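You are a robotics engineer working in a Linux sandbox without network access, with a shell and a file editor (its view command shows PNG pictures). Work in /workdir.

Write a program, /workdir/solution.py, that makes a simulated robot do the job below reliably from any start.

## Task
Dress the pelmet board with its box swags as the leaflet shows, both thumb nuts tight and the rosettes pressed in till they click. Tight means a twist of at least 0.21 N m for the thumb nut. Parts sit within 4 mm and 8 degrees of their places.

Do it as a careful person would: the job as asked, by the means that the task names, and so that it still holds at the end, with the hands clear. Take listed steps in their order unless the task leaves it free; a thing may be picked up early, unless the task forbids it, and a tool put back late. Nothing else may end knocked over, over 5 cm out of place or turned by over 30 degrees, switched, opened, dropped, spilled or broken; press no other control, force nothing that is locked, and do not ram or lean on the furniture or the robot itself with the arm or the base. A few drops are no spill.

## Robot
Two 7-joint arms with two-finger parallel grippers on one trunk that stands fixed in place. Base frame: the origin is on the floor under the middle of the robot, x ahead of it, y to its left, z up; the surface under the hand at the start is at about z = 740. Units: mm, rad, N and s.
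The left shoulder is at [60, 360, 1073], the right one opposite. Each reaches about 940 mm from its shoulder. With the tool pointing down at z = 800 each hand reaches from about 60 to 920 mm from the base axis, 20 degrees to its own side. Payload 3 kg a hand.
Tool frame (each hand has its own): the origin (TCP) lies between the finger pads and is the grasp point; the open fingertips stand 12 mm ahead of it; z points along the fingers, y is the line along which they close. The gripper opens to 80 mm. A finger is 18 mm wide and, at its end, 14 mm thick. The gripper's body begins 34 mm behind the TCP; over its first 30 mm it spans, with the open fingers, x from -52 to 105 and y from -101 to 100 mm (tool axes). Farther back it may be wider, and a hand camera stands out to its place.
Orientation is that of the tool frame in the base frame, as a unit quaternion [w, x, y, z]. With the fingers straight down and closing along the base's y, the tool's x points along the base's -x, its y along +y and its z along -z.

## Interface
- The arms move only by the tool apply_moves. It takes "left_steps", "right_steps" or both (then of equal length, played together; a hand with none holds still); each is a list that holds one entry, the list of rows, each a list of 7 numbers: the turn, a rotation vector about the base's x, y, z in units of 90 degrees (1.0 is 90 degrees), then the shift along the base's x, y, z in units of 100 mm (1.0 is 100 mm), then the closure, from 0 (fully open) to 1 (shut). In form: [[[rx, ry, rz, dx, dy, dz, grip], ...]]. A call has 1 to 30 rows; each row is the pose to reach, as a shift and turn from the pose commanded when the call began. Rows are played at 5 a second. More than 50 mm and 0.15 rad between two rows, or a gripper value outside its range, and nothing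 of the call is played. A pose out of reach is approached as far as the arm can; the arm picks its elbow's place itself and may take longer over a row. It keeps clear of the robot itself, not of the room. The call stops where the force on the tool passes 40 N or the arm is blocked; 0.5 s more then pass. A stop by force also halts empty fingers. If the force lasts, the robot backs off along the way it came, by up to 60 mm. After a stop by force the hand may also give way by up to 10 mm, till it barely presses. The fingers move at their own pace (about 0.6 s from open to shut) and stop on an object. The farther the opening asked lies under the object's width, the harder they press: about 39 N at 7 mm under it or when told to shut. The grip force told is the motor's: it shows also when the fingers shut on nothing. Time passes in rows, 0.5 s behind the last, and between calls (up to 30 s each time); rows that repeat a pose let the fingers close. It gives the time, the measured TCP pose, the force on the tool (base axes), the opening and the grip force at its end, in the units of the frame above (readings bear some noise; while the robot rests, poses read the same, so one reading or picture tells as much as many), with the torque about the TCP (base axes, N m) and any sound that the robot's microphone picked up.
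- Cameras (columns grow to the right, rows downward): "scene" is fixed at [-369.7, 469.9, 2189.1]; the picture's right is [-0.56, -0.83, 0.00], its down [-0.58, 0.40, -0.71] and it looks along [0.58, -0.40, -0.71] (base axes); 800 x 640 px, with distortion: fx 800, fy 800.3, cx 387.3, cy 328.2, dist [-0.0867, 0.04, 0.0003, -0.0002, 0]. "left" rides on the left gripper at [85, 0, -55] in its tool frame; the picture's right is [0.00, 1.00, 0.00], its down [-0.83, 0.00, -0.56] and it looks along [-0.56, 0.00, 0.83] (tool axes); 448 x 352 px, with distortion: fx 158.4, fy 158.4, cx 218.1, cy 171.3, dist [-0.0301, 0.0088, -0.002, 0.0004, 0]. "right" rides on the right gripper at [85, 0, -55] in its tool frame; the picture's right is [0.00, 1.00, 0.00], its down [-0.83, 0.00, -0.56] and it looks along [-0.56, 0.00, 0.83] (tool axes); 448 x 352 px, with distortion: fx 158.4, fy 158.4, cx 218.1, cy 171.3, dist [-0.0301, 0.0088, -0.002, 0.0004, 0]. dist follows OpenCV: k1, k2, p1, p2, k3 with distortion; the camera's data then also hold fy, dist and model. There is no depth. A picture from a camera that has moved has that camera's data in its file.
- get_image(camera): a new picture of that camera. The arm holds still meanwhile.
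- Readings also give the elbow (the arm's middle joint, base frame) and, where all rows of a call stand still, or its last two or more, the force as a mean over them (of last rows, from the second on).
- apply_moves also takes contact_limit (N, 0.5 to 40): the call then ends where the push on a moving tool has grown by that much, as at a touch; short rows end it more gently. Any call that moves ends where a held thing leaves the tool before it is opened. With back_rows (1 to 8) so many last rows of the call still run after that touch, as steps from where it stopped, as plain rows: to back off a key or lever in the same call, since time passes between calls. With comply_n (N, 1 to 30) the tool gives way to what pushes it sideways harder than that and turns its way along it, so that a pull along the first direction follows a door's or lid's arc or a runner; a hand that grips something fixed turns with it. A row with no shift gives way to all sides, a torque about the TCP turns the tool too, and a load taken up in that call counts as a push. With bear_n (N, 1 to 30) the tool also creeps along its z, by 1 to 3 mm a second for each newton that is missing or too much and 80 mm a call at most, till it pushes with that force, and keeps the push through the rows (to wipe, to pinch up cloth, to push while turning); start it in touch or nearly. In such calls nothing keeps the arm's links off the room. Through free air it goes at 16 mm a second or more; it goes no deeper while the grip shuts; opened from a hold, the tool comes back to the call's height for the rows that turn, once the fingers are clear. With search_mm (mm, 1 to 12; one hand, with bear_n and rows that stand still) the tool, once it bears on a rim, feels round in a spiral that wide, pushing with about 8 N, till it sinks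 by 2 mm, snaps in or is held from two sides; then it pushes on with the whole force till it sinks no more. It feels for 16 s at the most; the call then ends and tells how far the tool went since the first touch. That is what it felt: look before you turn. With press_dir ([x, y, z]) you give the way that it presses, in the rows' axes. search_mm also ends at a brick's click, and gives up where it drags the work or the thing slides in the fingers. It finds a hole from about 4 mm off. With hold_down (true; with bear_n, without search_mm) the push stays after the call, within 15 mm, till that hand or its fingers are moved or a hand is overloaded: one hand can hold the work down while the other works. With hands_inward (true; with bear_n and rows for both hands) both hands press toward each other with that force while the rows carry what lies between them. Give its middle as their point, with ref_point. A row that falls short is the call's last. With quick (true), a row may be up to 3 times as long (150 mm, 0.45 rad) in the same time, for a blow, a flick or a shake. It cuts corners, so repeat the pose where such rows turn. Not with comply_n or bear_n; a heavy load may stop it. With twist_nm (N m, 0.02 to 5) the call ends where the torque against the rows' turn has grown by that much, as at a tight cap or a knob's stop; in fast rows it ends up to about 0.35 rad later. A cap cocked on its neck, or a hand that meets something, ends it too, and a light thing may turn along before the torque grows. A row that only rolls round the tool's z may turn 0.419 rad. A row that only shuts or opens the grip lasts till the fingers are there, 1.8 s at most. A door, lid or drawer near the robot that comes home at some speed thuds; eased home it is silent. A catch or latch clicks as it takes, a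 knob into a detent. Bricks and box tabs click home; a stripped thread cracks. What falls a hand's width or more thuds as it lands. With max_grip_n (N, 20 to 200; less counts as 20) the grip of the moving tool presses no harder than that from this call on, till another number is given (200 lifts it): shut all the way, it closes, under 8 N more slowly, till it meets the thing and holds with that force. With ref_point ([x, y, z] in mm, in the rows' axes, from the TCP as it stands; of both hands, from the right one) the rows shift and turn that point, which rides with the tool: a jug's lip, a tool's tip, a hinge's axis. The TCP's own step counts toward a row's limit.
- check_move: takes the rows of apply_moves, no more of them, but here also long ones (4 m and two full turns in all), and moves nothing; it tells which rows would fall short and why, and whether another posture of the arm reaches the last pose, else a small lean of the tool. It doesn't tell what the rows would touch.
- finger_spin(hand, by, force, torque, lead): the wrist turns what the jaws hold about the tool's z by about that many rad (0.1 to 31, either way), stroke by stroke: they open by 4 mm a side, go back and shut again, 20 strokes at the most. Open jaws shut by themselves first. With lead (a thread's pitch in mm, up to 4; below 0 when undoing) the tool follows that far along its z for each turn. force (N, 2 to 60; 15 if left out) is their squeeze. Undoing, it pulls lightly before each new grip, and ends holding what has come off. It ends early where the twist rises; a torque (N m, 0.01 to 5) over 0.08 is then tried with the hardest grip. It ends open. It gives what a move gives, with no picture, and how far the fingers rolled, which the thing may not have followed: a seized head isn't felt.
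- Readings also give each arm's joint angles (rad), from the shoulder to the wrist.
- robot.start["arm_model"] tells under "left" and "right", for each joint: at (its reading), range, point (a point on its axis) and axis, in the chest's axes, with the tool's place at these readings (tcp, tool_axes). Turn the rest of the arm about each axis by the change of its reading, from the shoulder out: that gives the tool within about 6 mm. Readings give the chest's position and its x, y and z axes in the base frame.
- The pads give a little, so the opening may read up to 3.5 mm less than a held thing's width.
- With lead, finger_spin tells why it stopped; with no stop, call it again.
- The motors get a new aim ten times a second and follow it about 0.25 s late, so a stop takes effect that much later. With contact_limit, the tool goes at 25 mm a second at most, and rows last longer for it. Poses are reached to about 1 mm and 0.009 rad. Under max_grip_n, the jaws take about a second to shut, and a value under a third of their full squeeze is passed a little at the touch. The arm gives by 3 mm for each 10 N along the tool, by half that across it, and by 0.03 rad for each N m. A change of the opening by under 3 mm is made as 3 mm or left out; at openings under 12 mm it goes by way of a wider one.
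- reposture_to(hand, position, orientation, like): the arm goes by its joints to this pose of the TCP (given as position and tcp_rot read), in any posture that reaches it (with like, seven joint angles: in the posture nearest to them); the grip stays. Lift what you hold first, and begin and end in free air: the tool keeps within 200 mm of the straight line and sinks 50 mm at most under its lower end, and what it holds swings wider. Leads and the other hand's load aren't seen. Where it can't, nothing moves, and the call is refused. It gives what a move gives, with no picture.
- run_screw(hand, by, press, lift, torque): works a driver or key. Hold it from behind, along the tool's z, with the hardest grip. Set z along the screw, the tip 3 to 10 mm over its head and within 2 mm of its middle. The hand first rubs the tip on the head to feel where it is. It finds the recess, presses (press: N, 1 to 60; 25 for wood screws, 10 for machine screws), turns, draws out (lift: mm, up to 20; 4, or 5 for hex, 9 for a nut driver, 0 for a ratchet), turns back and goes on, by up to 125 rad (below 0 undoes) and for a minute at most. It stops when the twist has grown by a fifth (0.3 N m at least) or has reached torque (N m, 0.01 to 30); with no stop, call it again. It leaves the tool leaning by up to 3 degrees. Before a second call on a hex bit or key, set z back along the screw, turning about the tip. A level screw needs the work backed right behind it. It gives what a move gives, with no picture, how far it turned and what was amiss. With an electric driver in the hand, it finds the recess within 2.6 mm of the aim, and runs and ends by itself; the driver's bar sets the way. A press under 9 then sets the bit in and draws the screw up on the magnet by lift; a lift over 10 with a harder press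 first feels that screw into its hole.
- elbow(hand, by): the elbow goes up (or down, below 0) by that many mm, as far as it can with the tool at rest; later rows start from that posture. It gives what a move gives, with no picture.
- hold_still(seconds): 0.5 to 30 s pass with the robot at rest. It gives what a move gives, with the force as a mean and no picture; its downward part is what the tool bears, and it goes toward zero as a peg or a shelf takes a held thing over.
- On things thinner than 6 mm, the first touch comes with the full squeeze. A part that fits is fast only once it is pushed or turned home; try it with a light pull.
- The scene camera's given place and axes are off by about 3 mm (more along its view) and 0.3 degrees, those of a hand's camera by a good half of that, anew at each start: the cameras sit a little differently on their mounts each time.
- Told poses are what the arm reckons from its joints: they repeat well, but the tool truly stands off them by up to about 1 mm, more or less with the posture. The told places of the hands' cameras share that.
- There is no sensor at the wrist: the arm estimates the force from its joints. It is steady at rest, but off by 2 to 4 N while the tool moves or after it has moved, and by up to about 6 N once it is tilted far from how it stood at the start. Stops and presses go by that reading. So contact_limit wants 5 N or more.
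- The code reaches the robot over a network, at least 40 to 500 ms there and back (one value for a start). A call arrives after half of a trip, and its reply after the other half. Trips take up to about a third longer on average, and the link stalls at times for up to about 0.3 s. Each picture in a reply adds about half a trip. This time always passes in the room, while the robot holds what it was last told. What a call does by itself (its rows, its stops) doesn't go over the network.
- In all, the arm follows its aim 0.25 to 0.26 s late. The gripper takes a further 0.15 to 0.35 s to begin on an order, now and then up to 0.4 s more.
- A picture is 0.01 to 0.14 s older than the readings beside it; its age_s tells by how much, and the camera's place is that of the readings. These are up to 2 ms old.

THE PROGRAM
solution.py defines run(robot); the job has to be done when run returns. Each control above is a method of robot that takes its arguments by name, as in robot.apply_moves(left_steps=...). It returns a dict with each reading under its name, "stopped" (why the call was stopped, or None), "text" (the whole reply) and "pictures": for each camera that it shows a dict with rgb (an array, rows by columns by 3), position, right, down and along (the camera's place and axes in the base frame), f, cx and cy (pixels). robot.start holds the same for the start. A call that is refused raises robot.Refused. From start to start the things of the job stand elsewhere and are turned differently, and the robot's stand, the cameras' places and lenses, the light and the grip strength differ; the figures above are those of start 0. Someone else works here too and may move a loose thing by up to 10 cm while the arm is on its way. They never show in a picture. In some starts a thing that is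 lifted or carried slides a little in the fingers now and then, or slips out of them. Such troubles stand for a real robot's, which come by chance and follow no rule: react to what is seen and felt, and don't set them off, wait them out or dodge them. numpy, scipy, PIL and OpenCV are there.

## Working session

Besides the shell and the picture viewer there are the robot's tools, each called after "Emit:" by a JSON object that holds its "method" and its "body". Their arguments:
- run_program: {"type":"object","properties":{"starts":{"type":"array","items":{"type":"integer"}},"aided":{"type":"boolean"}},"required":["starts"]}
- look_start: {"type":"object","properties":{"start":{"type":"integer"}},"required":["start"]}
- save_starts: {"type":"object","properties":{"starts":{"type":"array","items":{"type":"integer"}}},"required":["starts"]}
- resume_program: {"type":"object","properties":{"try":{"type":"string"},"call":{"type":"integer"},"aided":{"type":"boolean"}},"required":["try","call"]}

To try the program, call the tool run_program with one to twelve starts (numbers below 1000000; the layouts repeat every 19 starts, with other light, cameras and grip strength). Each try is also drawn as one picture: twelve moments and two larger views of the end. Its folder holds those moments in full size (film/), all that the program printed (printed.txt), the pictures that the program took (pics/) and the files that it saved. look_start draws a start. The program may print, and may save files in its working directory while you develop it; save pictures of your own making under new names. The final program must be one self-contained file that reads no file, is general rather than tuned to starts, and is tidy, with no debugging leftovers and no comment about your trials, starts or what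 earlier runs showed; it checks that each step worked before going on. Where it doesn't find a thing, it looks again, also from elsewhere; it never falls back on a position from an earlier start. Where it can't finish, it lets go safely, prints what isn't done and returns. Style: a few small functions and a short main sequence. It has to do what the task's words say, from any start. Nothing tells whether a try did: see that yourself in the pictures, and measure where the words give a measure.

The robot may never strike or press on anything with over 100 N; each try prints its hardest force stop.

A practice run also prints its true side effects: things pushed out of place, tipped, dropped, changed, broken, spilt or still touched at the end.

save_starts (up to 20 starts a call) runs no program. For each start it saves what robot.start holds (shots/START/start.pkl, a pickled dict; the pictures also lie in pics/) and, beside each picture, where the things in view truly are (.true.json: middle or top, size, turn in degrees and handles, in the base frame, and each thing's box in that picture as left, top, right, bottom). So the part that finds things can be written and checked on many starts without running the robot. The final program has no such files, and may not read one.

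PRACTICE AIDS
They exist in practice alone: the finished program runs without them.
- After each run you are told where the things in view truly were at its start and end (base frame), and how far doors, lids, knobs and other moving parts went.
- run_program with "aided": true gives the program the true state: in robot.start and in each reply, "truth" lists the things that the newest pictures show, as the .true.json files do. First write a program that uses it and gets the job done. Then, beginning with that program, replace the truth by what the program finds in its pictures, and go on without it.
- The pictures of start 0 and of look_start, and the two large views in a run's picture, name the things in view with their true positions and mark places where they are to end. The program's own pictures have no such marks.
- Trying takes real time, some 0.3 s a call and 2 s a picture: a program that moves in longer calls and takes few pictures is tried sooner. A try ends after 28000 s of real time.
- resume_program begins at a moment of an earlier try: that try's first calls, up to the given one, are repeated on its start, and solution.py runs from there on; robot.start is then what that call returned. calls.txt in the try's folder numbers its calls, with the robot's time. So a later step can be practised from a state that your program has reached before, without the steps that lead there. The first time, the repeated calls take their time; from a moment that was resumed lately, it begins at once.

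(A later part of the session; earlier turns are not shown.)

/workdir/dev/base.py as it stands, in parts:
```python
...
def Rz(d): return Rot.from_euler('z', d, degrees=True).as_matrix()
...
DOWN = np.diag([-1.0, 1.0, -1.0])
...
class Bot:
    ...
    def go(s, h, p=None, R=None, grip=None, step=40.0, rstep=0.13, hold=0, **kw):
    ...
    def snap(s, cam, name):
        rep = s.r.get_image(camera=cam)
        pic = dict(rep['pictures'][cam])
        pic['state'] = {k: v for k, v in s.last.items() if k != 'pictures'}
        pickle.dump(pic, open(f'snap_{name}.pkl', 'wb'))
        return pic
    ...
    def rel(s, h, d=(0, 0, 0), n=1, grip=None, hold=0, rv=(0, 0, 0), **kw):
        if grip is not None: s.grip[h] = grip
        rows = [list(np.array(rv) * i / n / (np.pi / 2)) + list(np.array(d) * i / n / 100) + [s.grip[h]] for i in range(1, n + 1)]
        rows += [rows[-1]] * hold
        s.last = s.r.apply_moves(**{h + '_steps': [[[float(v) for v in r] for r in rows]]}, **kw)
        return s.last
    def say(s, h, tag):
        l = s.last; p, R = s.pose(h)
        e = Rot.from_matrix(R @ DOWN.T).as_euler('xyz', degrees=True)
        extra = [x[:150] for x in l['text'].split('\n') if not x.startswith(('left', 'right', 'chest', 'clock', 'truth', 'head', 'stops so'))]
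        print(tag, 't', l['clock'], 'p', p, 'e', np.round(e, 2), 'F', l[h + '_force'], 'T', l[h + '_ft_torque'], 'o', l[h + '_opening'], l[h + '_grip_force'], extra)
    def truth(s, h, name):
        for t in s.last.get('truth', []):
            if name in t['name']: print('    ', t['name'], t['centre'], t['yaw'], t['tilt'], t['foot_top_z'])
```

View /workdir/view/a.png

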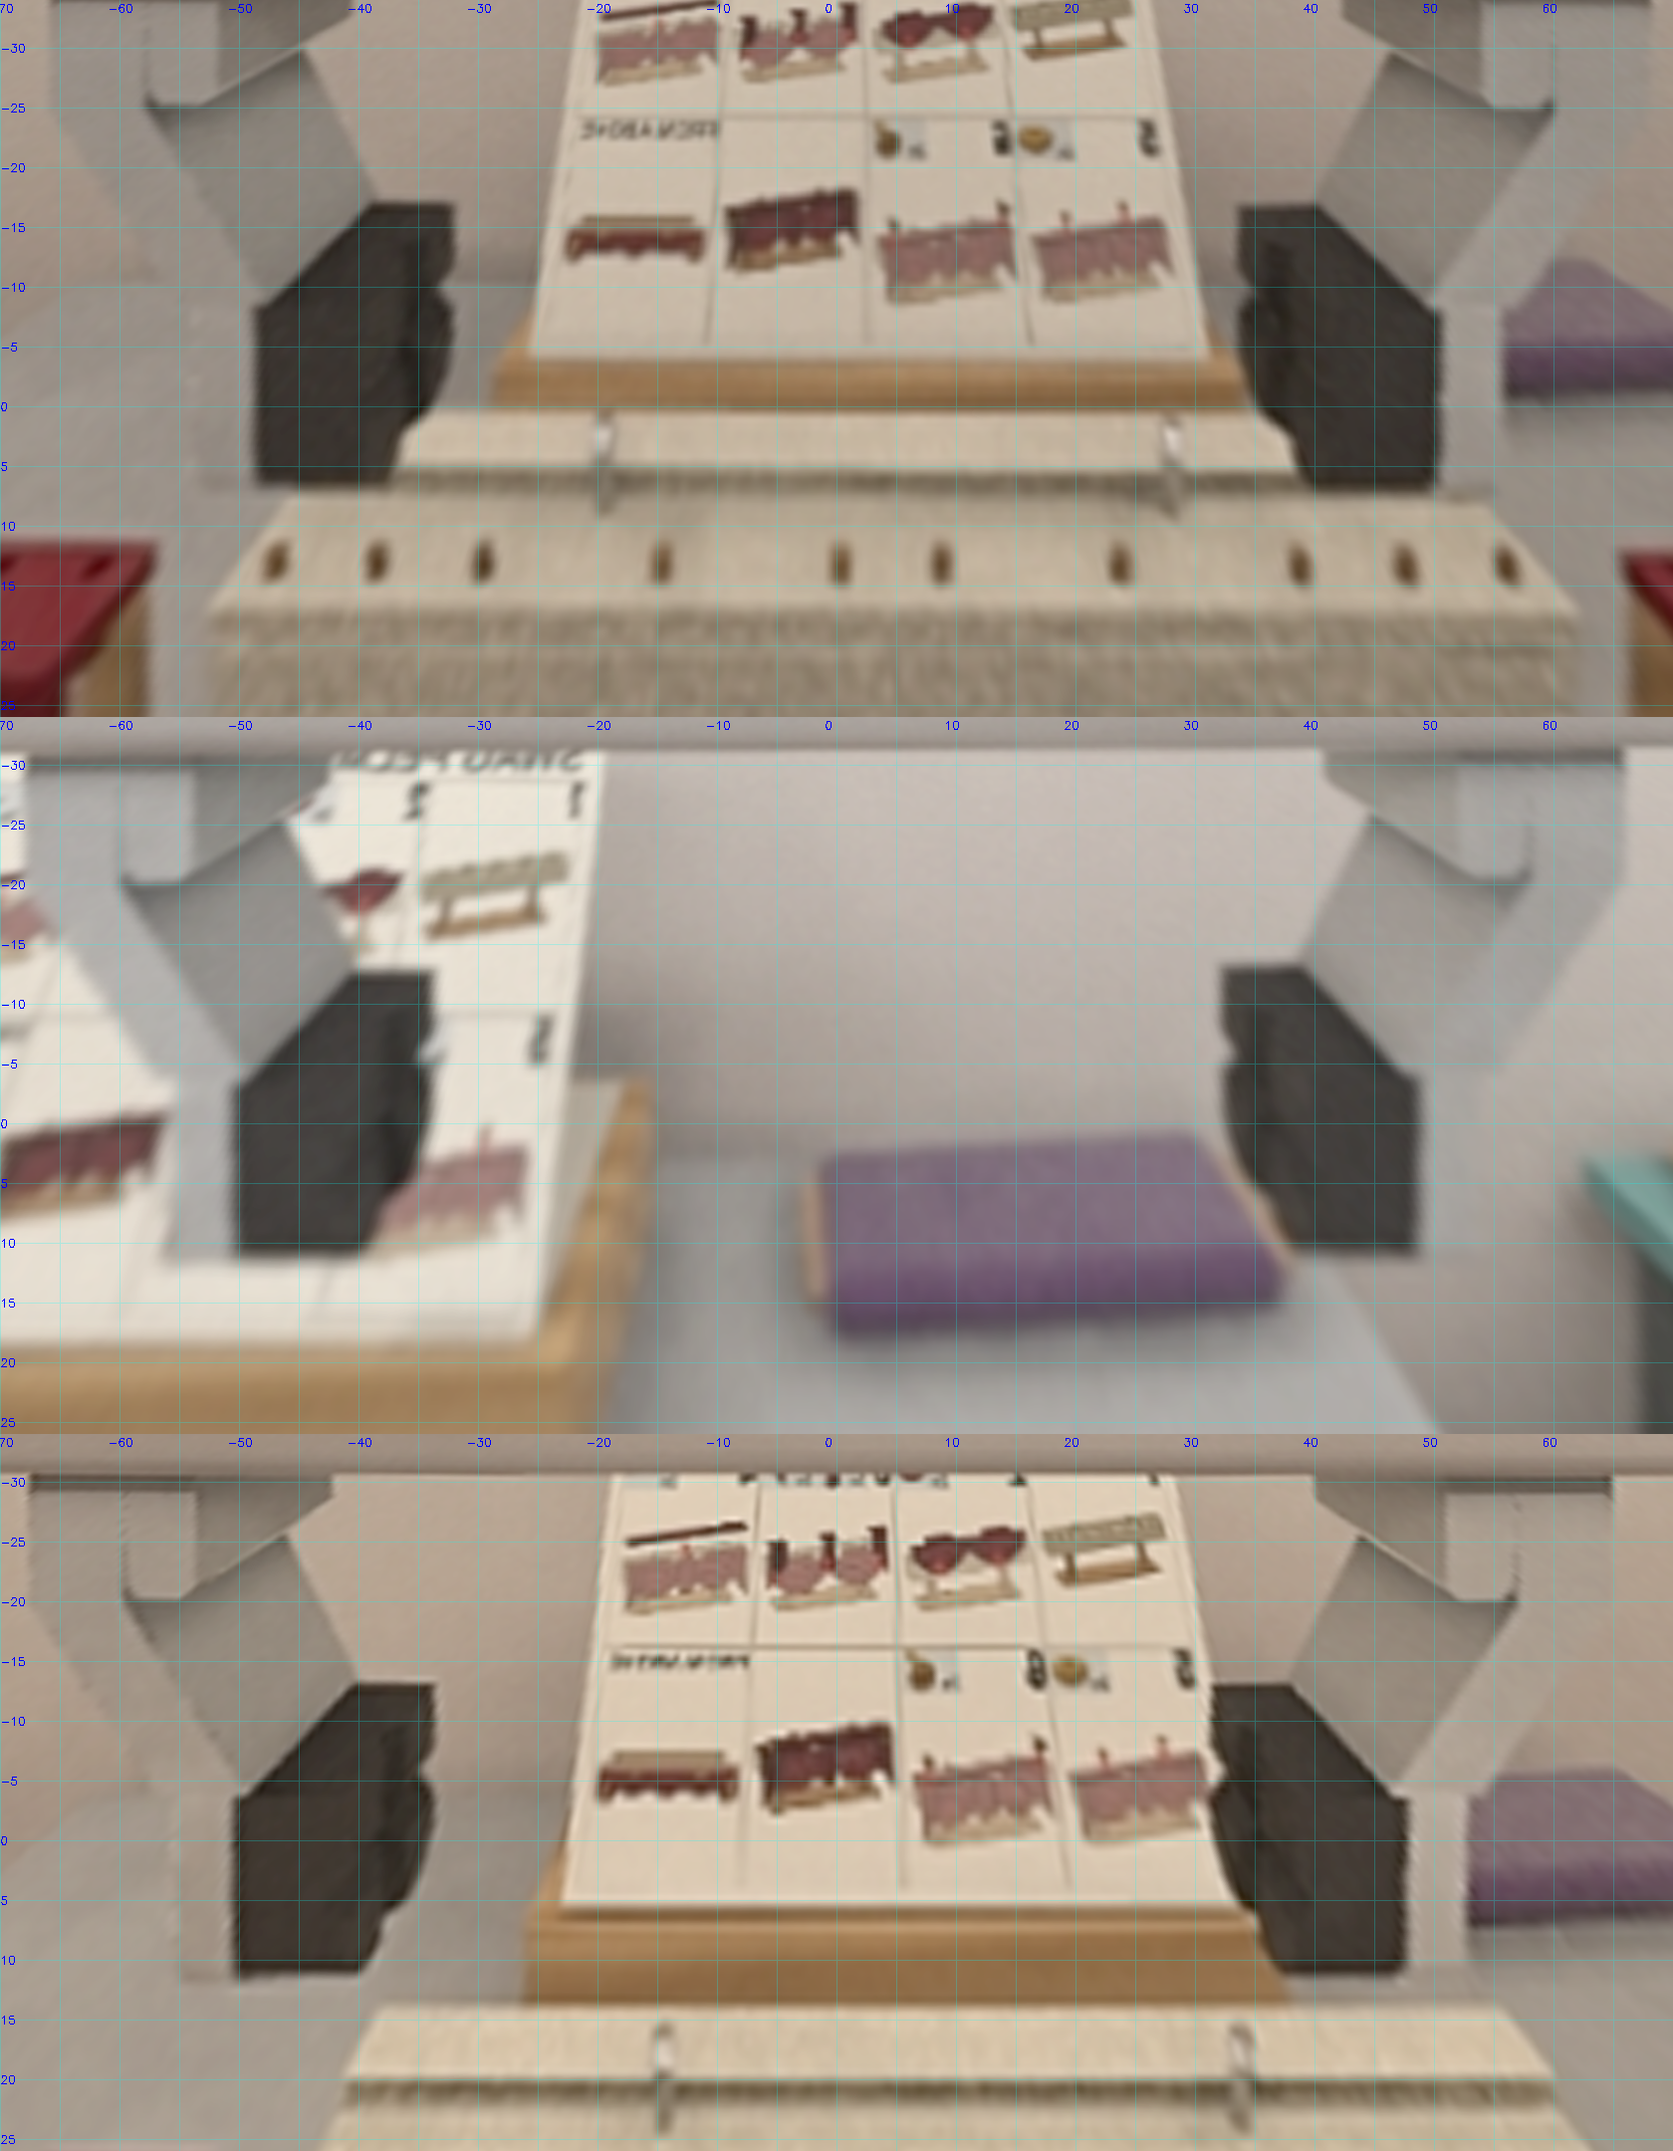

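```bash
cd /workdir && cat dev/base.py && cat dev/e7.py && cat dev/geo.py && cat dev/mont.py && ls runs dev
```

```text
import numpy as np, cv2, pickle, os
np.set_printoptions(suppress=True)
from scipy.spatial.transform import Rotation as Rot

def quat_R(q):
    return Rot.from_quat([q[1], q[2], q[3], q[0]]).as_matrix()
def Rz(d): return Rot.from_euler('z', d, degrees=True).as_matrix()
def Ry(d): return Rot.from_euler('y', d, degrees=True).as_matrix()
def Rx(d): return Rot.from_euler('x', d, degrees=True).as_matrix()
DOWN = np.diag([-1.0, 1.0, -1.0])
CAM = np.array([85.0, 0, -55])

class Bot:
    def __init__(s, robot):
        s.r = robot; s.last = robot.start; s.grip = {'left': 0.0, 'right': 0.0}; s.n = 0
    def pose(s, h):
        return np.array(s.last[h + '_position'], float), quat_R(s.last[h + '_tcp_rot'])
    def go(s, h, p=None, R=None, grip=None, step=40.0, rstep=0.13, hold=0, **kw):
        while True:
            p0, R0 = s.pose(h)
            p1 = p0 if p is None else np.array(p, float)
            R1 = R0 if R is None else R
            rv = Rot.from_matrix(R1 @ R0.T).as_rotvec()
            n = max(1, int(np.ceil(max(np.linalg.norm(p1 - p0) / step, np.linalg.norm(rv) / rstep))))
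            if grip is not None: s.grip[h] = grip
            m = min(n, 30 - hold)
            rows = [list(rv * (i / n) / (np.pi / 2)) + list((p1 - p0) * (i / n) / 100) + [s.grip[h]] for i in range(1, m + 1)]
            rows += [rows[-1]] * hold
            s.last = s.r.apply_moves(**{h + '_steps': [[[float(v) for v in r] for r in rows]]}, **kw)
            if s.last['stopped']: print('STOPPED', s.last['stopped'])
            if m == n or s.last['stopped']: return s.last
    def snap(s, cam, name):
        rep = s.r.get_image(camera=cam)
        pic = dict(rep['pictures'][cam])
        pic['state'] = {k: v for k, v in s.last.items() if k != 'pictures'}
        pickle.dump(pic, open(f'snap_{name}.pkl', 'wb'))
        return pic
    def view(s, h, target, dist, yaw, pitch, name):
        """camera looks at target from dist; pitch = degrees under level, yaw = heading"""
        R = Rz(yaw) @ Ry(pitch - 55.72) @ DOWN
        along = R @ np.array([-0.5632, 0, 0.8263])
        c = np.array(target, float) - dist * along
        s.go(h, c - R @ CAM, R)
        print(name, np.round(c - R @ CAM), s.last[h + '_position'], s.last[h + '_joint angles'])
        return s.snap(h, name)
    def fine(s, h, p, R=None, n=3, **kw):
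        for i in range(n):
            s.go(h, p, R, **kw)
            p0, R0 = s.pose(h)
            if s.last['stopped'] or (np.linalg.norm(p0 - p) < 0.25 and (R is None or Rot.from_matrix(R @ R0.T).magnitude() < 0.002)): break
        return s.last
    def rel(s, h, d=(0, 0, 0), n=1, grip=None, hold=0, rv=(0, 0, 0), **kw):
        if grip is not None: s.grip[h] = grip
        rows = [list(np.array(rv) * i / n / (np.pi / 2)) + list(np.array(d) * i / n / 100) + [s.grip[h]] for i in range(1, n + 1)]
        rows += [rows[-1]] * hold
        s.last = s.r.apply_moves(**{h + '_steps': [[[float(v) for v in r] for r in rows]]}, **kw)
        return s.last
    def say(s, h, tag):
        l = s.last; p, R = s.pose(h)
        e = Rot.from_matrix(R @ DOWN.T).as_euler('xyz', degrees=True)
        extra = [x[:150] for x in l['text'].split('\n') if not x.startswith(('left', 'right', 'chest', 'clock', 'truth', 'head', 'stops so'))]
        print(tag, 't', l['clock'], 'p', p, 'e', np.round(e, 2), 'F', l[h + '_force'], 'T', l[h + '_ft_torque'], 'o', l[h + '_opening'], l[h + '_grip_force'], extra)
    def truth(s, h, name):
        for t in s.last.get('truth', []):
            if name in t['name']: print('    ', t['name'], t['centre'], t['yaw'], t['tilt'], t['foot_top_z'])
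def run(robot):
    b = Bot(robot); h = 'right'; RR = Rz(90) @ DOWN
    T = Ry(-35) @ DOWN
    b.go(h, [570, -209, 900], RR); b.go(h, [570, -147, 900], DOWN)
    b.go(h, [600, -147, 810], T, grip=0)
    b.go(h, [641, -147, 782], T, step=10, contact_limit=8); b.say(h, 'over')
    b.go(h, [647, -147, 770], T, step=2, contact_limit=8); b.say(h, 'behind')
    for i in range(3):
        b.rel(h, [-4, 0, 0], n=2, hold=2); b.say(h, 'drawn')
    b.rel(h, [4, 0, 0]); b.rel(h, [0, 0, 30], n=2); b.snap(h, 'x')
    b.go(h, [570, -147, 900], DOWN);  b.truth(h, 'strip')
    b.go(h, [570, -209, 900], RR)
    b.go(h, [588, -209, 800], RR, step=20); b.snap(h, 'st_over')
    b.go(h, [600, -209, 780], RR, step=4, contact_limit=8, grip=0.15); b.say(h, 'in')
    b.go(h, [600, -209, 764], RR, step=4, contact_limit=8); b.say(h, 'down')
    b.rel(h, grip=1); b.say(h, 'shut'); b.snap(h, 'st_shut')
    b.rel(h, [0, 0, 20], n=4, hold=3); b.say(h, 'lift'); b.snap(h, 'st_lift')
    b.rel(h, [-15, 0, 10], n=2)
    b.go(h, [585, -209, 1010], RR); b.snap(h, 'st_up'); b.say(h, 'up')
    b.go(h, [700, -212, 1000], RR); b.snap(h, 'st_front'); b.say(h, 'front'); b.truth(h, 'strip')
    b.go(h, [751, -212, 990], RR); b.snap(h, 'st_above'); b.say(h, 'above'); b.truth(h, 'strip')
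import numpy as np, cv2, pickle, json
from mont import *
def axes(pic): return np.array([pic['right'],pic['down'],pic['along']],float)
def Kd(pic): return np.array([[pic['f'],0,pic['cx']],[0,pic.get('fy',pic['f']),pic['cy']],[0,0,1.]]), np.array(pic['dist'],float)
def project(pic,P):
    P=np.asarray(P,float); c=(P-np.array(pic['position']))@axes(pic).T
    x=c[...,0]/c[...,2]; y=c[...,1]/c[...,2]; k1,k2,p1,p2,k3=pic['dist']
    r=x*x+y*y; s=1+k1*r+k2*r*r+k3*r**3
    u=x*s+2*p1*x*y+p2*(r+2*x*x); v=y*s+p1*(r+2*y*y)+2*p2*x*y
    uv=np.stack([u*pic['f']+pic['cx'],v*pic.get('fy',pic['f'])+pic['cy']],-1)
    uv[(c[...,2]<=1)|(r>5)]=-1e4
    return uv
def ray(pic,uv):
    K,d=Kd(pic); n=cv2.undistortPointsIter(np.array(uv,float).reshape(-1,1,2),K,d,None,None,(3,30,1e-9)).reshape(-1,2)
    r=np.c_[n,np.ones(len(n))]@axes(pic); return r/np.linalg.norm(r,axis=1)[:,None]
def onz(pic,uv,z):
    r=ray(pic,uv); p=np.array(pic['position']); return p+r*((z-p[2])/r[:,2])[:,None]
def tri(obs):
    A=np.zeros((3,3)); b=np.zeros(3)
    for pic,uv in obs:
        r=ray(pic,uv)[0]; M=np.eye(3)-np.outer(r,r); A+=M; b+=M@np.array(pic['position'])
    P=np.linalg.solve(A,b)
    return P,[np.round(np.linalg.norm(project(pic,P[None])[0]-uv),2) for pic,uv in obs]
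def plane(pic,o,eu,ev,ur,vr,s=4,grid=10,g=0.75,lab=''):
    """picture resampled on plane o+u*eu+v*ev; u runs right (ur[0]->ur[1]), v runs down"""
    us=np.arange(0,abs(ur[1]-ur[0])*s)/s*np.sign(ur[1]-ur[0])+ur[0]
    vs=np.arange(0,abs(vr[1]-vr[0])*s)/s*np.sign(vr[1]-vr[0])+vr[0]
    U,V=np.meshgrid(us,vs); P=np.array(o,float)+U[...,None]*np.array(eu)+V[...,None]*np.array(ev)
    uv=project(pic,P).astype(np.float32)
    im=bright(cv2.remap(pic['rgb'],uv[...,0],uv[...,1],cv2.INTER_CUBIC),g)
    if grid:
        ov=im.copy()
        for u in np.arange(np.ceil(min(ur)/grid)*grid,max(ur),grid):
            c=int(round(abs(u-ur[0])*s)); cv2.line(ov,(c,0),(c,im.shape[0]),(0,255,255),1)
        for v in np.arange(np.ceil(min(vr)/grid)*grid,max(vr),grid):
            c=int(round(abs(v-vr[0])*s)); cv2.line(ov,(0,c),(im.shape[1],c),(0,255,255),1)
        im=cv2.addWeighted(im,0.75,ov,0.25,0)
        for u in np.arange(np.ceil(min(ur)/grid/2)*grid*2,max(ur),grid*2):
            cv2.putText(im,str(int(u)),(int(abs(u-ur[0])*s)-12,12),0,0.38,(0,0,255),1)
        for v in np.arange(np.ceil(min(vr)/grid)*grid,max(vr),grid):
            cv2.putText(im,str(int(v)),(0,int(abs(v-vr[0])*s)+4),0,0.38,(0,0,255),1)
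    cv2.putText(im,lab,(40,30),0,0.5,(255,255,0),1)
    return im
def top(pic,z,xr,yr,**k):
    return plane(pic,[0,0,z],[0,1,0],[1,0,0],(max(yr),min(yr)),(max(xr),min(xr)),**k)
def front(pic,x,yr,zr,**k):
    return plane(pic,[x,0,0],[0,1,0],[0,0,1],(max(yr),min(yr)),(max(zr),min(zr)),**k)
def side(pic,y,xr,zr,**k):
    return plane(pic,[0,y,0],[1,0,0],[0,0,1],(max(xr),min(xr)),(max(zr),min(zr)),**k)
def loadpng(path):
    p=json.load(open(path[:-4]+'.json')); p['rgb']=cv2.imread(path)[...,::-1].copy(); return p
import sys,pickle,numpy as np,cv2,os
def load(run,n):
    return pickle.load(open(f'{run}/snap_{n}.pkl','rb'))
def mont(ims,cols,out='/workdir/view/a.png'):
    h=max(i.shape[0] for i in ims); w=max(i.shape[1] for i in ims)
    rows=(len(ims)+cols-1)//cols
    W=np.zeros((rows*h,cols*w,3),np.uint8)
    for k,i in enumerate(ims):
        W[(k//cols)*h:(k//cols)*h+i.shape[0],(k%cols)*w:(k%cols)*w+i.shape[1]]=i
    cv2.imwrite(out,W[...,::-1])
def bright(im,g=0.75):
    return (255*(im/255.)**g).astype(np.uint8)
if __name__=='__main__':
    run=sys.argv[1]; sc=float(sys.argv[2]); cols=int(sys.argv[3]); ims=[]
    for n in sys.argv[4:]:
        im=load(run,n)['rgb'][:300][::-1,::-1]
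        im=cv2.resize(bright(im),None,fx=sc,fy=sc,interpolation=cv2.INTER_CUBIC)
        cv2.putText(im,n,(5,20),0,0.6,(255,255,0),2)
        ims.append(im)
    mont(ims,cols,os.environ.get('OUT','/workdir/view/a.png'))
dev:
base.py
e1.py
e2.py
e3.py
e4.py
e5.py
e6.py
e7.py
geo.py
m1.py
m2.py
mont.py

runs:
002_start15
003_start0
004_start0
005_start0
006_start0
007_start9
008_start9
009_start9
010_start9
011_start9
```

View /workdir/start0/pics/000_scene.png

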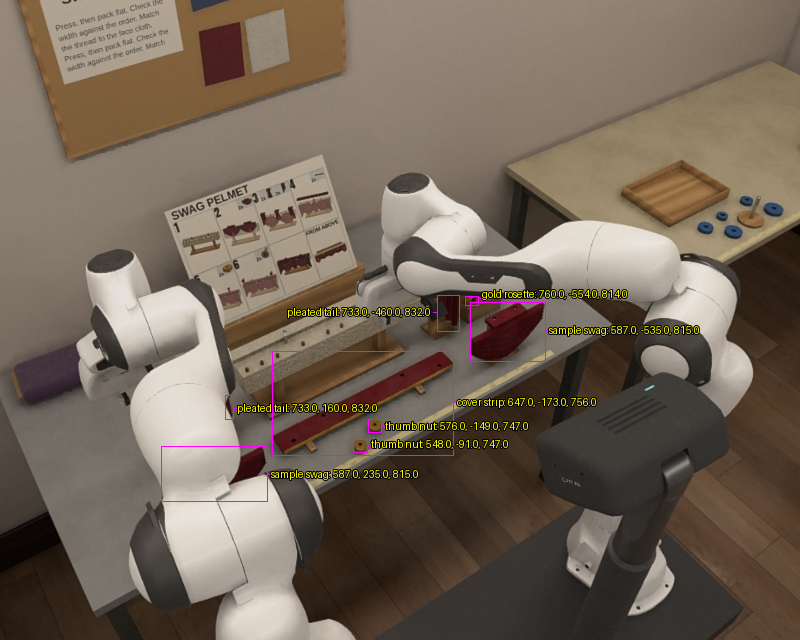

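```bash
cd /workdir && cat > dev/e8.py <<'EOF'
def run(robot):
    b = Bot(robot); h = 'right'; RR = Rz(90) @ DOWN
    b.grip['right'] = 1
    b.say(h, 'start'); b.snap(h, 'a')
    r = robot.get_image(camera='right')
    for t in r['truth']: print(t)
EOF
cat dev/base.py dev/e8.py > solution.py; tail -12 runs/011_start9/calls.txt; cat runs/011_start9/printed.txt | tail -20
```

```text
152 212.9 s apply_moves
153 214.6 s apply_moves
154 214.8 s get_image
155 216.8 s apply_moves
156 217.0 s get_image
157 218.1 s apply_moves
158 219.9 s apply_moves
159 220.1 s get_image
160 221.4 s apply_moves
161 221.6 s get_image
162 222.7 s apply_moves
163 222.8 s get_image
over t 193.1 p [ 640.6 -146.7  782.3] e [  0.35 -35.06  -0.35] F [-2.5, -1.5, -1.3] T [-0.02, -0.5, 0.05] o 80.1 0.0 []
behind t 195.3 p [ 647.6 -146.9  770.4] e [ -0.09 -34.66  -0.09] F [-2.2, -2.2, 0.0] T [0.28, -0.19, 0.19] o 80.1 0.0 []
drawn t 196.7 p [ 643.7 -147.2  770.4] e [ -0.09 -34.66  -0.09] F [0.8, -0.9, -0.7] T [0.3, -0.02, -0.09] o 80.1 0.1 []
drawn t 198.2 p [ 640.  -146.7  770.6] e [ -0.09 -34.8   -0.09] F [0.8, -1.1, 1.4] T [0.21, 0.05, 0.0] o 80.1 0.0 []
drawn t 199.6 p [ 635.9 -147.1  770.4] e [ -0.09 -34.66  -0.09] F [1.4, -0.9, 2.9] T [-0.02, 0.06, 0.0] o 80.1 0.0 []
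     cover strip [606.0, -146.0, 756.0] -90.0 0 [750.0, 762.0]
in t 211.4 p [ 599.7 -209.   779.7] e [ 0.08  0.08 89.92] F [-0.4, -0.4, 0.5] T [0.04, -0.17, -0.16] o 68.0 0.1 []
down t 212.9 p [ 600.  -208.7  763.9] e [ 0.08  0.08 89.92] F [-0.5, -0.4, 1.0] T [0.08, -0.13, 0.06] o 68.0 0.1 []
shut t 214.6 p [ 600.  -209.1  764. ] e [ 0.    0.   89.84] F [-0.7, 0.7, 0.8] T [-0.07, -0.24, 0.02] o 51.7 33.3 []
lift t 216.8 p [ 599.8 -209.6  784.1] e [ 0.   -0.16 89.92] F [-0.3, -0.7, -0.6] T [-0.04, -0.07, -0.11] o 51.7 33.1 []
up t 219.9 p [ 584.6 -208.8 1009.2] e [ 0.08 -0.08 89.92] F [0.1, -0.7, -2.4] T [-0.01, -0.09, -0.1] o 51.7 33.0 []
front t 221.4 p [ 700.5 -211.8 1000.7] e [-0.08 -0.08 89.92] F [0.4, 0.9, -0.5] T [-0.07, 0.02, -0.14] o 51.7 32.9 []
     cover strip [702.0, -149.0, 992.0] -91.0 1 [983.0, 1002.0]
above t 222.7 p [ 750.6 -211.9  989.7] e [-0.08  0.08 90.  ] F [-0.5, 0.2, 0.2] T [-0.1, 0.04, -0.22] o 51.7 33.5 []
     cover strip [752.0, -149.0, 981.0] -91.0 1 [971.0, 991.0]
```

Emit:
{"method": "resume_program", "body": {"try": "runs/011_start9", "call": 163, "aided": true}}

```text
start 9: the program ran to its end; ended at 223 s after 2 calls; force stops 0; side effects: pm strip is still touched; picture: runs/012_start9/film.png
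truly, at the start (base frame, mm): sample swag middle [587.0, 235.0, 815.0], turned -90.0 degrees; sample swag middle [587.0, -535.0, 815.0], turned -90.0 degrees; pleated tail middle [733.0, 160.0, 832.0], turned -90.0 degrees; pleated tail middle [733.0, -460.0, 832.0], turned -90.0 degrees; fabric bell middle [732.0, 260.0, 858.0], turned -90.0 degrees; cover strip middle [685.0, -147.0, 756.0], turned -89.0 degrees; thumb nut middle [598.0, -89.0, 747.0], turned -63.0 degrees; gold rosette middle [761.0, -554.0, 814.0], turned -90.0 degrees; thumb nut middle [617.0, -241.0, 747.0], turned -79.0 degrees; gold rosette middle [761.0, -626.0, 814.0], turned -90.0 degrees
truly, at the end (base frame, mm): sample swag middle [727.0, -35.0, 870.0], turned -90.0 degrees; sample swag middle [727.0, -264.0, 870.0], turned -90.0 degrees; pleated tail middle [724.0, 52.0, 851.0], turned -90.0 degrees; pleated tail middle [724.0, -352.0, 851.0], turned -89.0 degrees; fabric bell middle [723.0, -150.0, 877.0], turned -90.0 degrees; cover strip middle [752.0, -150.0, 981.0], turned -91.0 degrees; thumb nut middle [540.0, -88.0, 747.0], turned -69.0 degrees; gold rosette middle [761.0, -554.0, 814.0], turned -90.0 degrees; thumb nut middle [540.0, -240.0, 747.0], turned -79.0 degrees; gold rosette middle [761.0, -626.0, 814.0], turned -90.0 degrees; pelmet leaflet middle [1069.0, -150.0, 973.0], turned -90.0 degrees
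start t 222.8 p [ 750.7 -212.1  989.7] e [-0.08  0.08 90.  ] F [-0.1, 0.4, -0.1] T [-0.16, -0.06, -0.1] o 51.7 33.0 ['taken']
{'name': 'sample swag', 'centre': [727.0, -35.0, 870.0], 'size': [222.0, 43.0, 134.0], 'yaw': -90.0, 'tilt': 0, 'foot_top_z': [803.0, 937.0]}
{'name': 'sample swag', 'centre': [727.0, -264.0, 870.0], 'size': [222.0, 43.0, 134.0], 'yaw': -90.0, 'tilt': 0, 'foot_top_z': [803.0, 937.0]}
{'name': 'pleated tail', 'centre': [724.0, 52.0, 851.0], 'size': [64.0, 50.0, 171.0], 'yaw': -90.0, 'tilt': 1, 'foot_top_z': [766.0, 937.0]}
{'name': 'pleated tail', 'centre': [724.0, -352.0, 851.0], 'size': [64.0, 50.0, 171.0], 'yaw': -89.0, 'tilt': 1, 'foot_top_z': [766.0, 937.0]}
{'name': 'fabric bell', 'centre': [723.0, -150.0, 877.0], 'size': [64.0, 53.0, 119.0], 'yaw': -90.0, 'tilt': 1, 'foot_top_z': [818.0, 937.0]}
{'name': 'cover strip', 'centre': [752.0, -150.0, 981.0], 'size': [472.0, 52.0, 12.0], 'yaw': -91.0, 'tilt': 1, 'foot_top_z': [971.0, 991.0]}
{'name': 'thumb nut', 'centre': [540.0, -88.0, 747.0], 'size': [30.0, 30.0, 15.0], 'yaw': -69.0, 'tilt': 0, 'foot_top_z': [740.0, 755.0]}
{'name': 'gold rosette', 'centre': [761.0, -554.0, 814.0], 'size': [44.0, 63.0, 44.0], 'yaw': -90.0, 'tilt': 1, 'foot_top_z': [792.0, 837.0]}
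{'name': 'thumb nut', 'centre': [540.0, -240.0, 747.0], 'size': [30.0, 30.0, 15.0], 'yaw': -79.0, 'tilt': 0, 'foot_top_z': [740.0, 755.0]}
{'name': 'gold rosette', 'centre': [761.0, -626.0, 814.0], 'size': [44.0, 63.0, 44.0], 'yaw': -90.0, 'tilt': 1, 'foot_top_z': [792.0, 837.0]}
{'name': 'pelmet leaflet', 'centre': [1069.0, -150.0, 973.0], 'size': [420.0, 193.0, 265.0], 'yaw': -90.0, 'tilt': 0, 'foot_top_z': [840.0, 1105.0]}
```

```bash
cd /workdir && cat > dev/e8.py <<'EOF'
def run(robot):
    b = Bot(robot); h = 'right'; RR = Rz(90) @ DOWN
    b.grip['right'] = 1
    R = Rz(0.8) @ RR
    b.go(h, [751, -212, 984], R); b.say(h, 'aim'); b.snap(h, 'a'); b.truth(h, 'strip')
    for i in range(9):
        b.rel(h, [0, 0, -4], n=4, hold=2, contact_limit=6); b.say(h, 'sink')
        if b.last['stopped']: break
    b.snap(h, 'b'); b.truth(h, 'strip')
    b.rel(h, grip=0.25, hold=2); b.say(h, 'open'); b.snap(h, 'c'); b.truth(h, 'strip')
    b.rel(h, [0, 0, 40], n=2); b.snap(h, 'd'); b.truth(h, 'strip')
    b.go(h, [680, -212, 1020], RR); b.snap(h, 'e')
EOF
cat dev/base.py dev/e8.py > solution.py
```

```text
(no output)
```

Emit:
{"method": "resume_program", "body": {"try": "runs/011_start9", "call": 163, "aided": true}}

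```text
start 9: the program ran to its end; ended at 246 s after 18 calls; force stops 0; side effects: none; picture: runs/013_start9/film.png
truly, at the start (base frame, mm): sample swag middle [587.0, 235.0, 815.0], turned -90.0 degrees; sample swag middle [587.0, -535.0, 815.0], turned -90.0 degrees; pleated tail middle [733.0, 160.0, 832.0], turned -90.0 degrees; pleated tail middle [733.0, -460.0, 832.0], turned -90.0 degrees; fabric bell middle [732.0, 260.0, 858.0], turned -90.0 degrees; cover strip middle [685.0, -147.0, 756.0], turned -89.0 degrees; thumb nut middle [598.0, -89.0, 747.0], turned -63.0 degrees; gold rosette middle [761.0, -554.0, 814.0], turned -90.0 degrees; thumb nut middle [617.0, -241.0, 747.0], turned -79.0 degrees; gold rosette middle [761.0, -626.0, 814.0], turned -90.0 degrees
truly, at the end (base frame, mm): sample swag middle [727.0, -35.0, 870.0], turned -90.0 degrees; sample swag middle [727.0, -264.0, 870.0], turned -90.0 degrees; pleated tail middle [724.0, 52.0, 851.0], turned -90.0 degrees; pleated tail middle [723.0, -352.0, 851.0], turned -89.0 degrees; fabric bell middle [722.0, -150.0, 877.0], turned -90.0 degrees; cover strip middle [751.0, -150.0, 943.0], turned -90.0 degrees; thumb nut middle [540.0, -88.0, 747.0], turned -69.0 degrees; gold rosette middle [761.0, -554.0, 814.0], turned -90.0 degrees; thumb nut middle [540.0, -240.0, 747.0], turned -79.0 degrees; gold rosette middle [761.0, -626.0, 814.0], turned -90.0 degrees; pelmet leaflet middle [1069.0, -150.0, 973.0], turned -90.0 degrees
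aim t 223.7 p [ 751.2 -212.2  984.7] e [-0.08  0.24 90.97] F [0.0, 0.8, -1.9] T [-0.13, -0.06, -0.03] o 51.7 33.3 []
     cover strip [751.0, -150.0, 976.0] -90.0 1 [965.0, 987.0]
sink t 225.7 p [ 751.2 -212.4  980. ] e [-0.08  0.24 90.97] F [-0.2, -0.1, -1.2] T [-0.1, 0.07, -0.18] o 51.7 33.0 []
sink t 227.6 p [ 751.2 -212.4  975.9] e [-0.08  0.24 90.97] F [0.2, 0.8, -1.1] T [-0.29, 0.14, -0.06] o 51.7 32.6 []
sink t 229.4 p [ 751.3 -212.4  972.4] e [-0.08  0.24 90.97] F [0.5, 0.3, -1.1] T [-0.11, -0.09, -0.04] o 51.7 32.8 []
sink t 231.3 p [ 751.2 -212.4  967.9] e [-0.08  0.24 90.97] F [0.4, -0.9, -0.6] T [0.06, 0.13, -0.19] o 51.7 33.3 []
sink t 233.1 p [ 751.3 -212.4  964.4] e [-0.08  0.24 90.97] F [-0.2, -1.8, -0.5] T [0.05, -0.04, -0.02] o 51.7 32.5 []
sink t 234.9 p [ 751.1 -212.5  959.9] e [-0.08  0.24 90.97] F [-0.7, -0.1, -1.1] T [0.07, -0.04, -0.02] o 51.7 32.7 []
sink t 236.8 p [ 751.2 -212.5  956.3] e [-0.16  0.   90.89] F [-2.1, -0.2, 0.3] T [0.18, -0.14, -0.23] o 51.7 32.6 []
sink t 238.7 p [ 751.2 -212.6  952.1] e [-0.08 -0.24 90.89] F [-1.4, -0.3, 2.4] T [0.12, 0.02, -0.18] o 51.7 32.6 []
sink t 240.5 p [ 751.3 -212.4  950.7] e [-0.   -0.16 90.81] F [-2.7, -0.9, 4.9] T [0.17, -0.08, -0.22] o 51.7 32.9 []
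     cover strip [751.0, -150.0, 943.0] -90.0 0 [937.0, 949.0]
open t 242.7 p [ 751.3 -212.4  950.7] e [-0.08 -0.08 90.81] F [-1.6, -0.3, 1.9] T [0.03, -0.14, -0.08] o 59.6 0.0 []
     cover strip [751.0, -150.0, 943.0] -90.0 0 [937.0, 949.0]
     cover strip [751.0, -150.0, 943.0] -90.0 0 [937.0, 949.0]
```

```bash
cd /workdir && python3 dev/mont.py runs/013_start9 1.6 2 a b d e; cat runs/013_start9/calls.txt | tail -5
```

```text
177 242.9 s get_image
178 244.0 s apply_moves
179 244.1 s get_image
180 245.4 s apply_moves
181 245.5 s get_image
```

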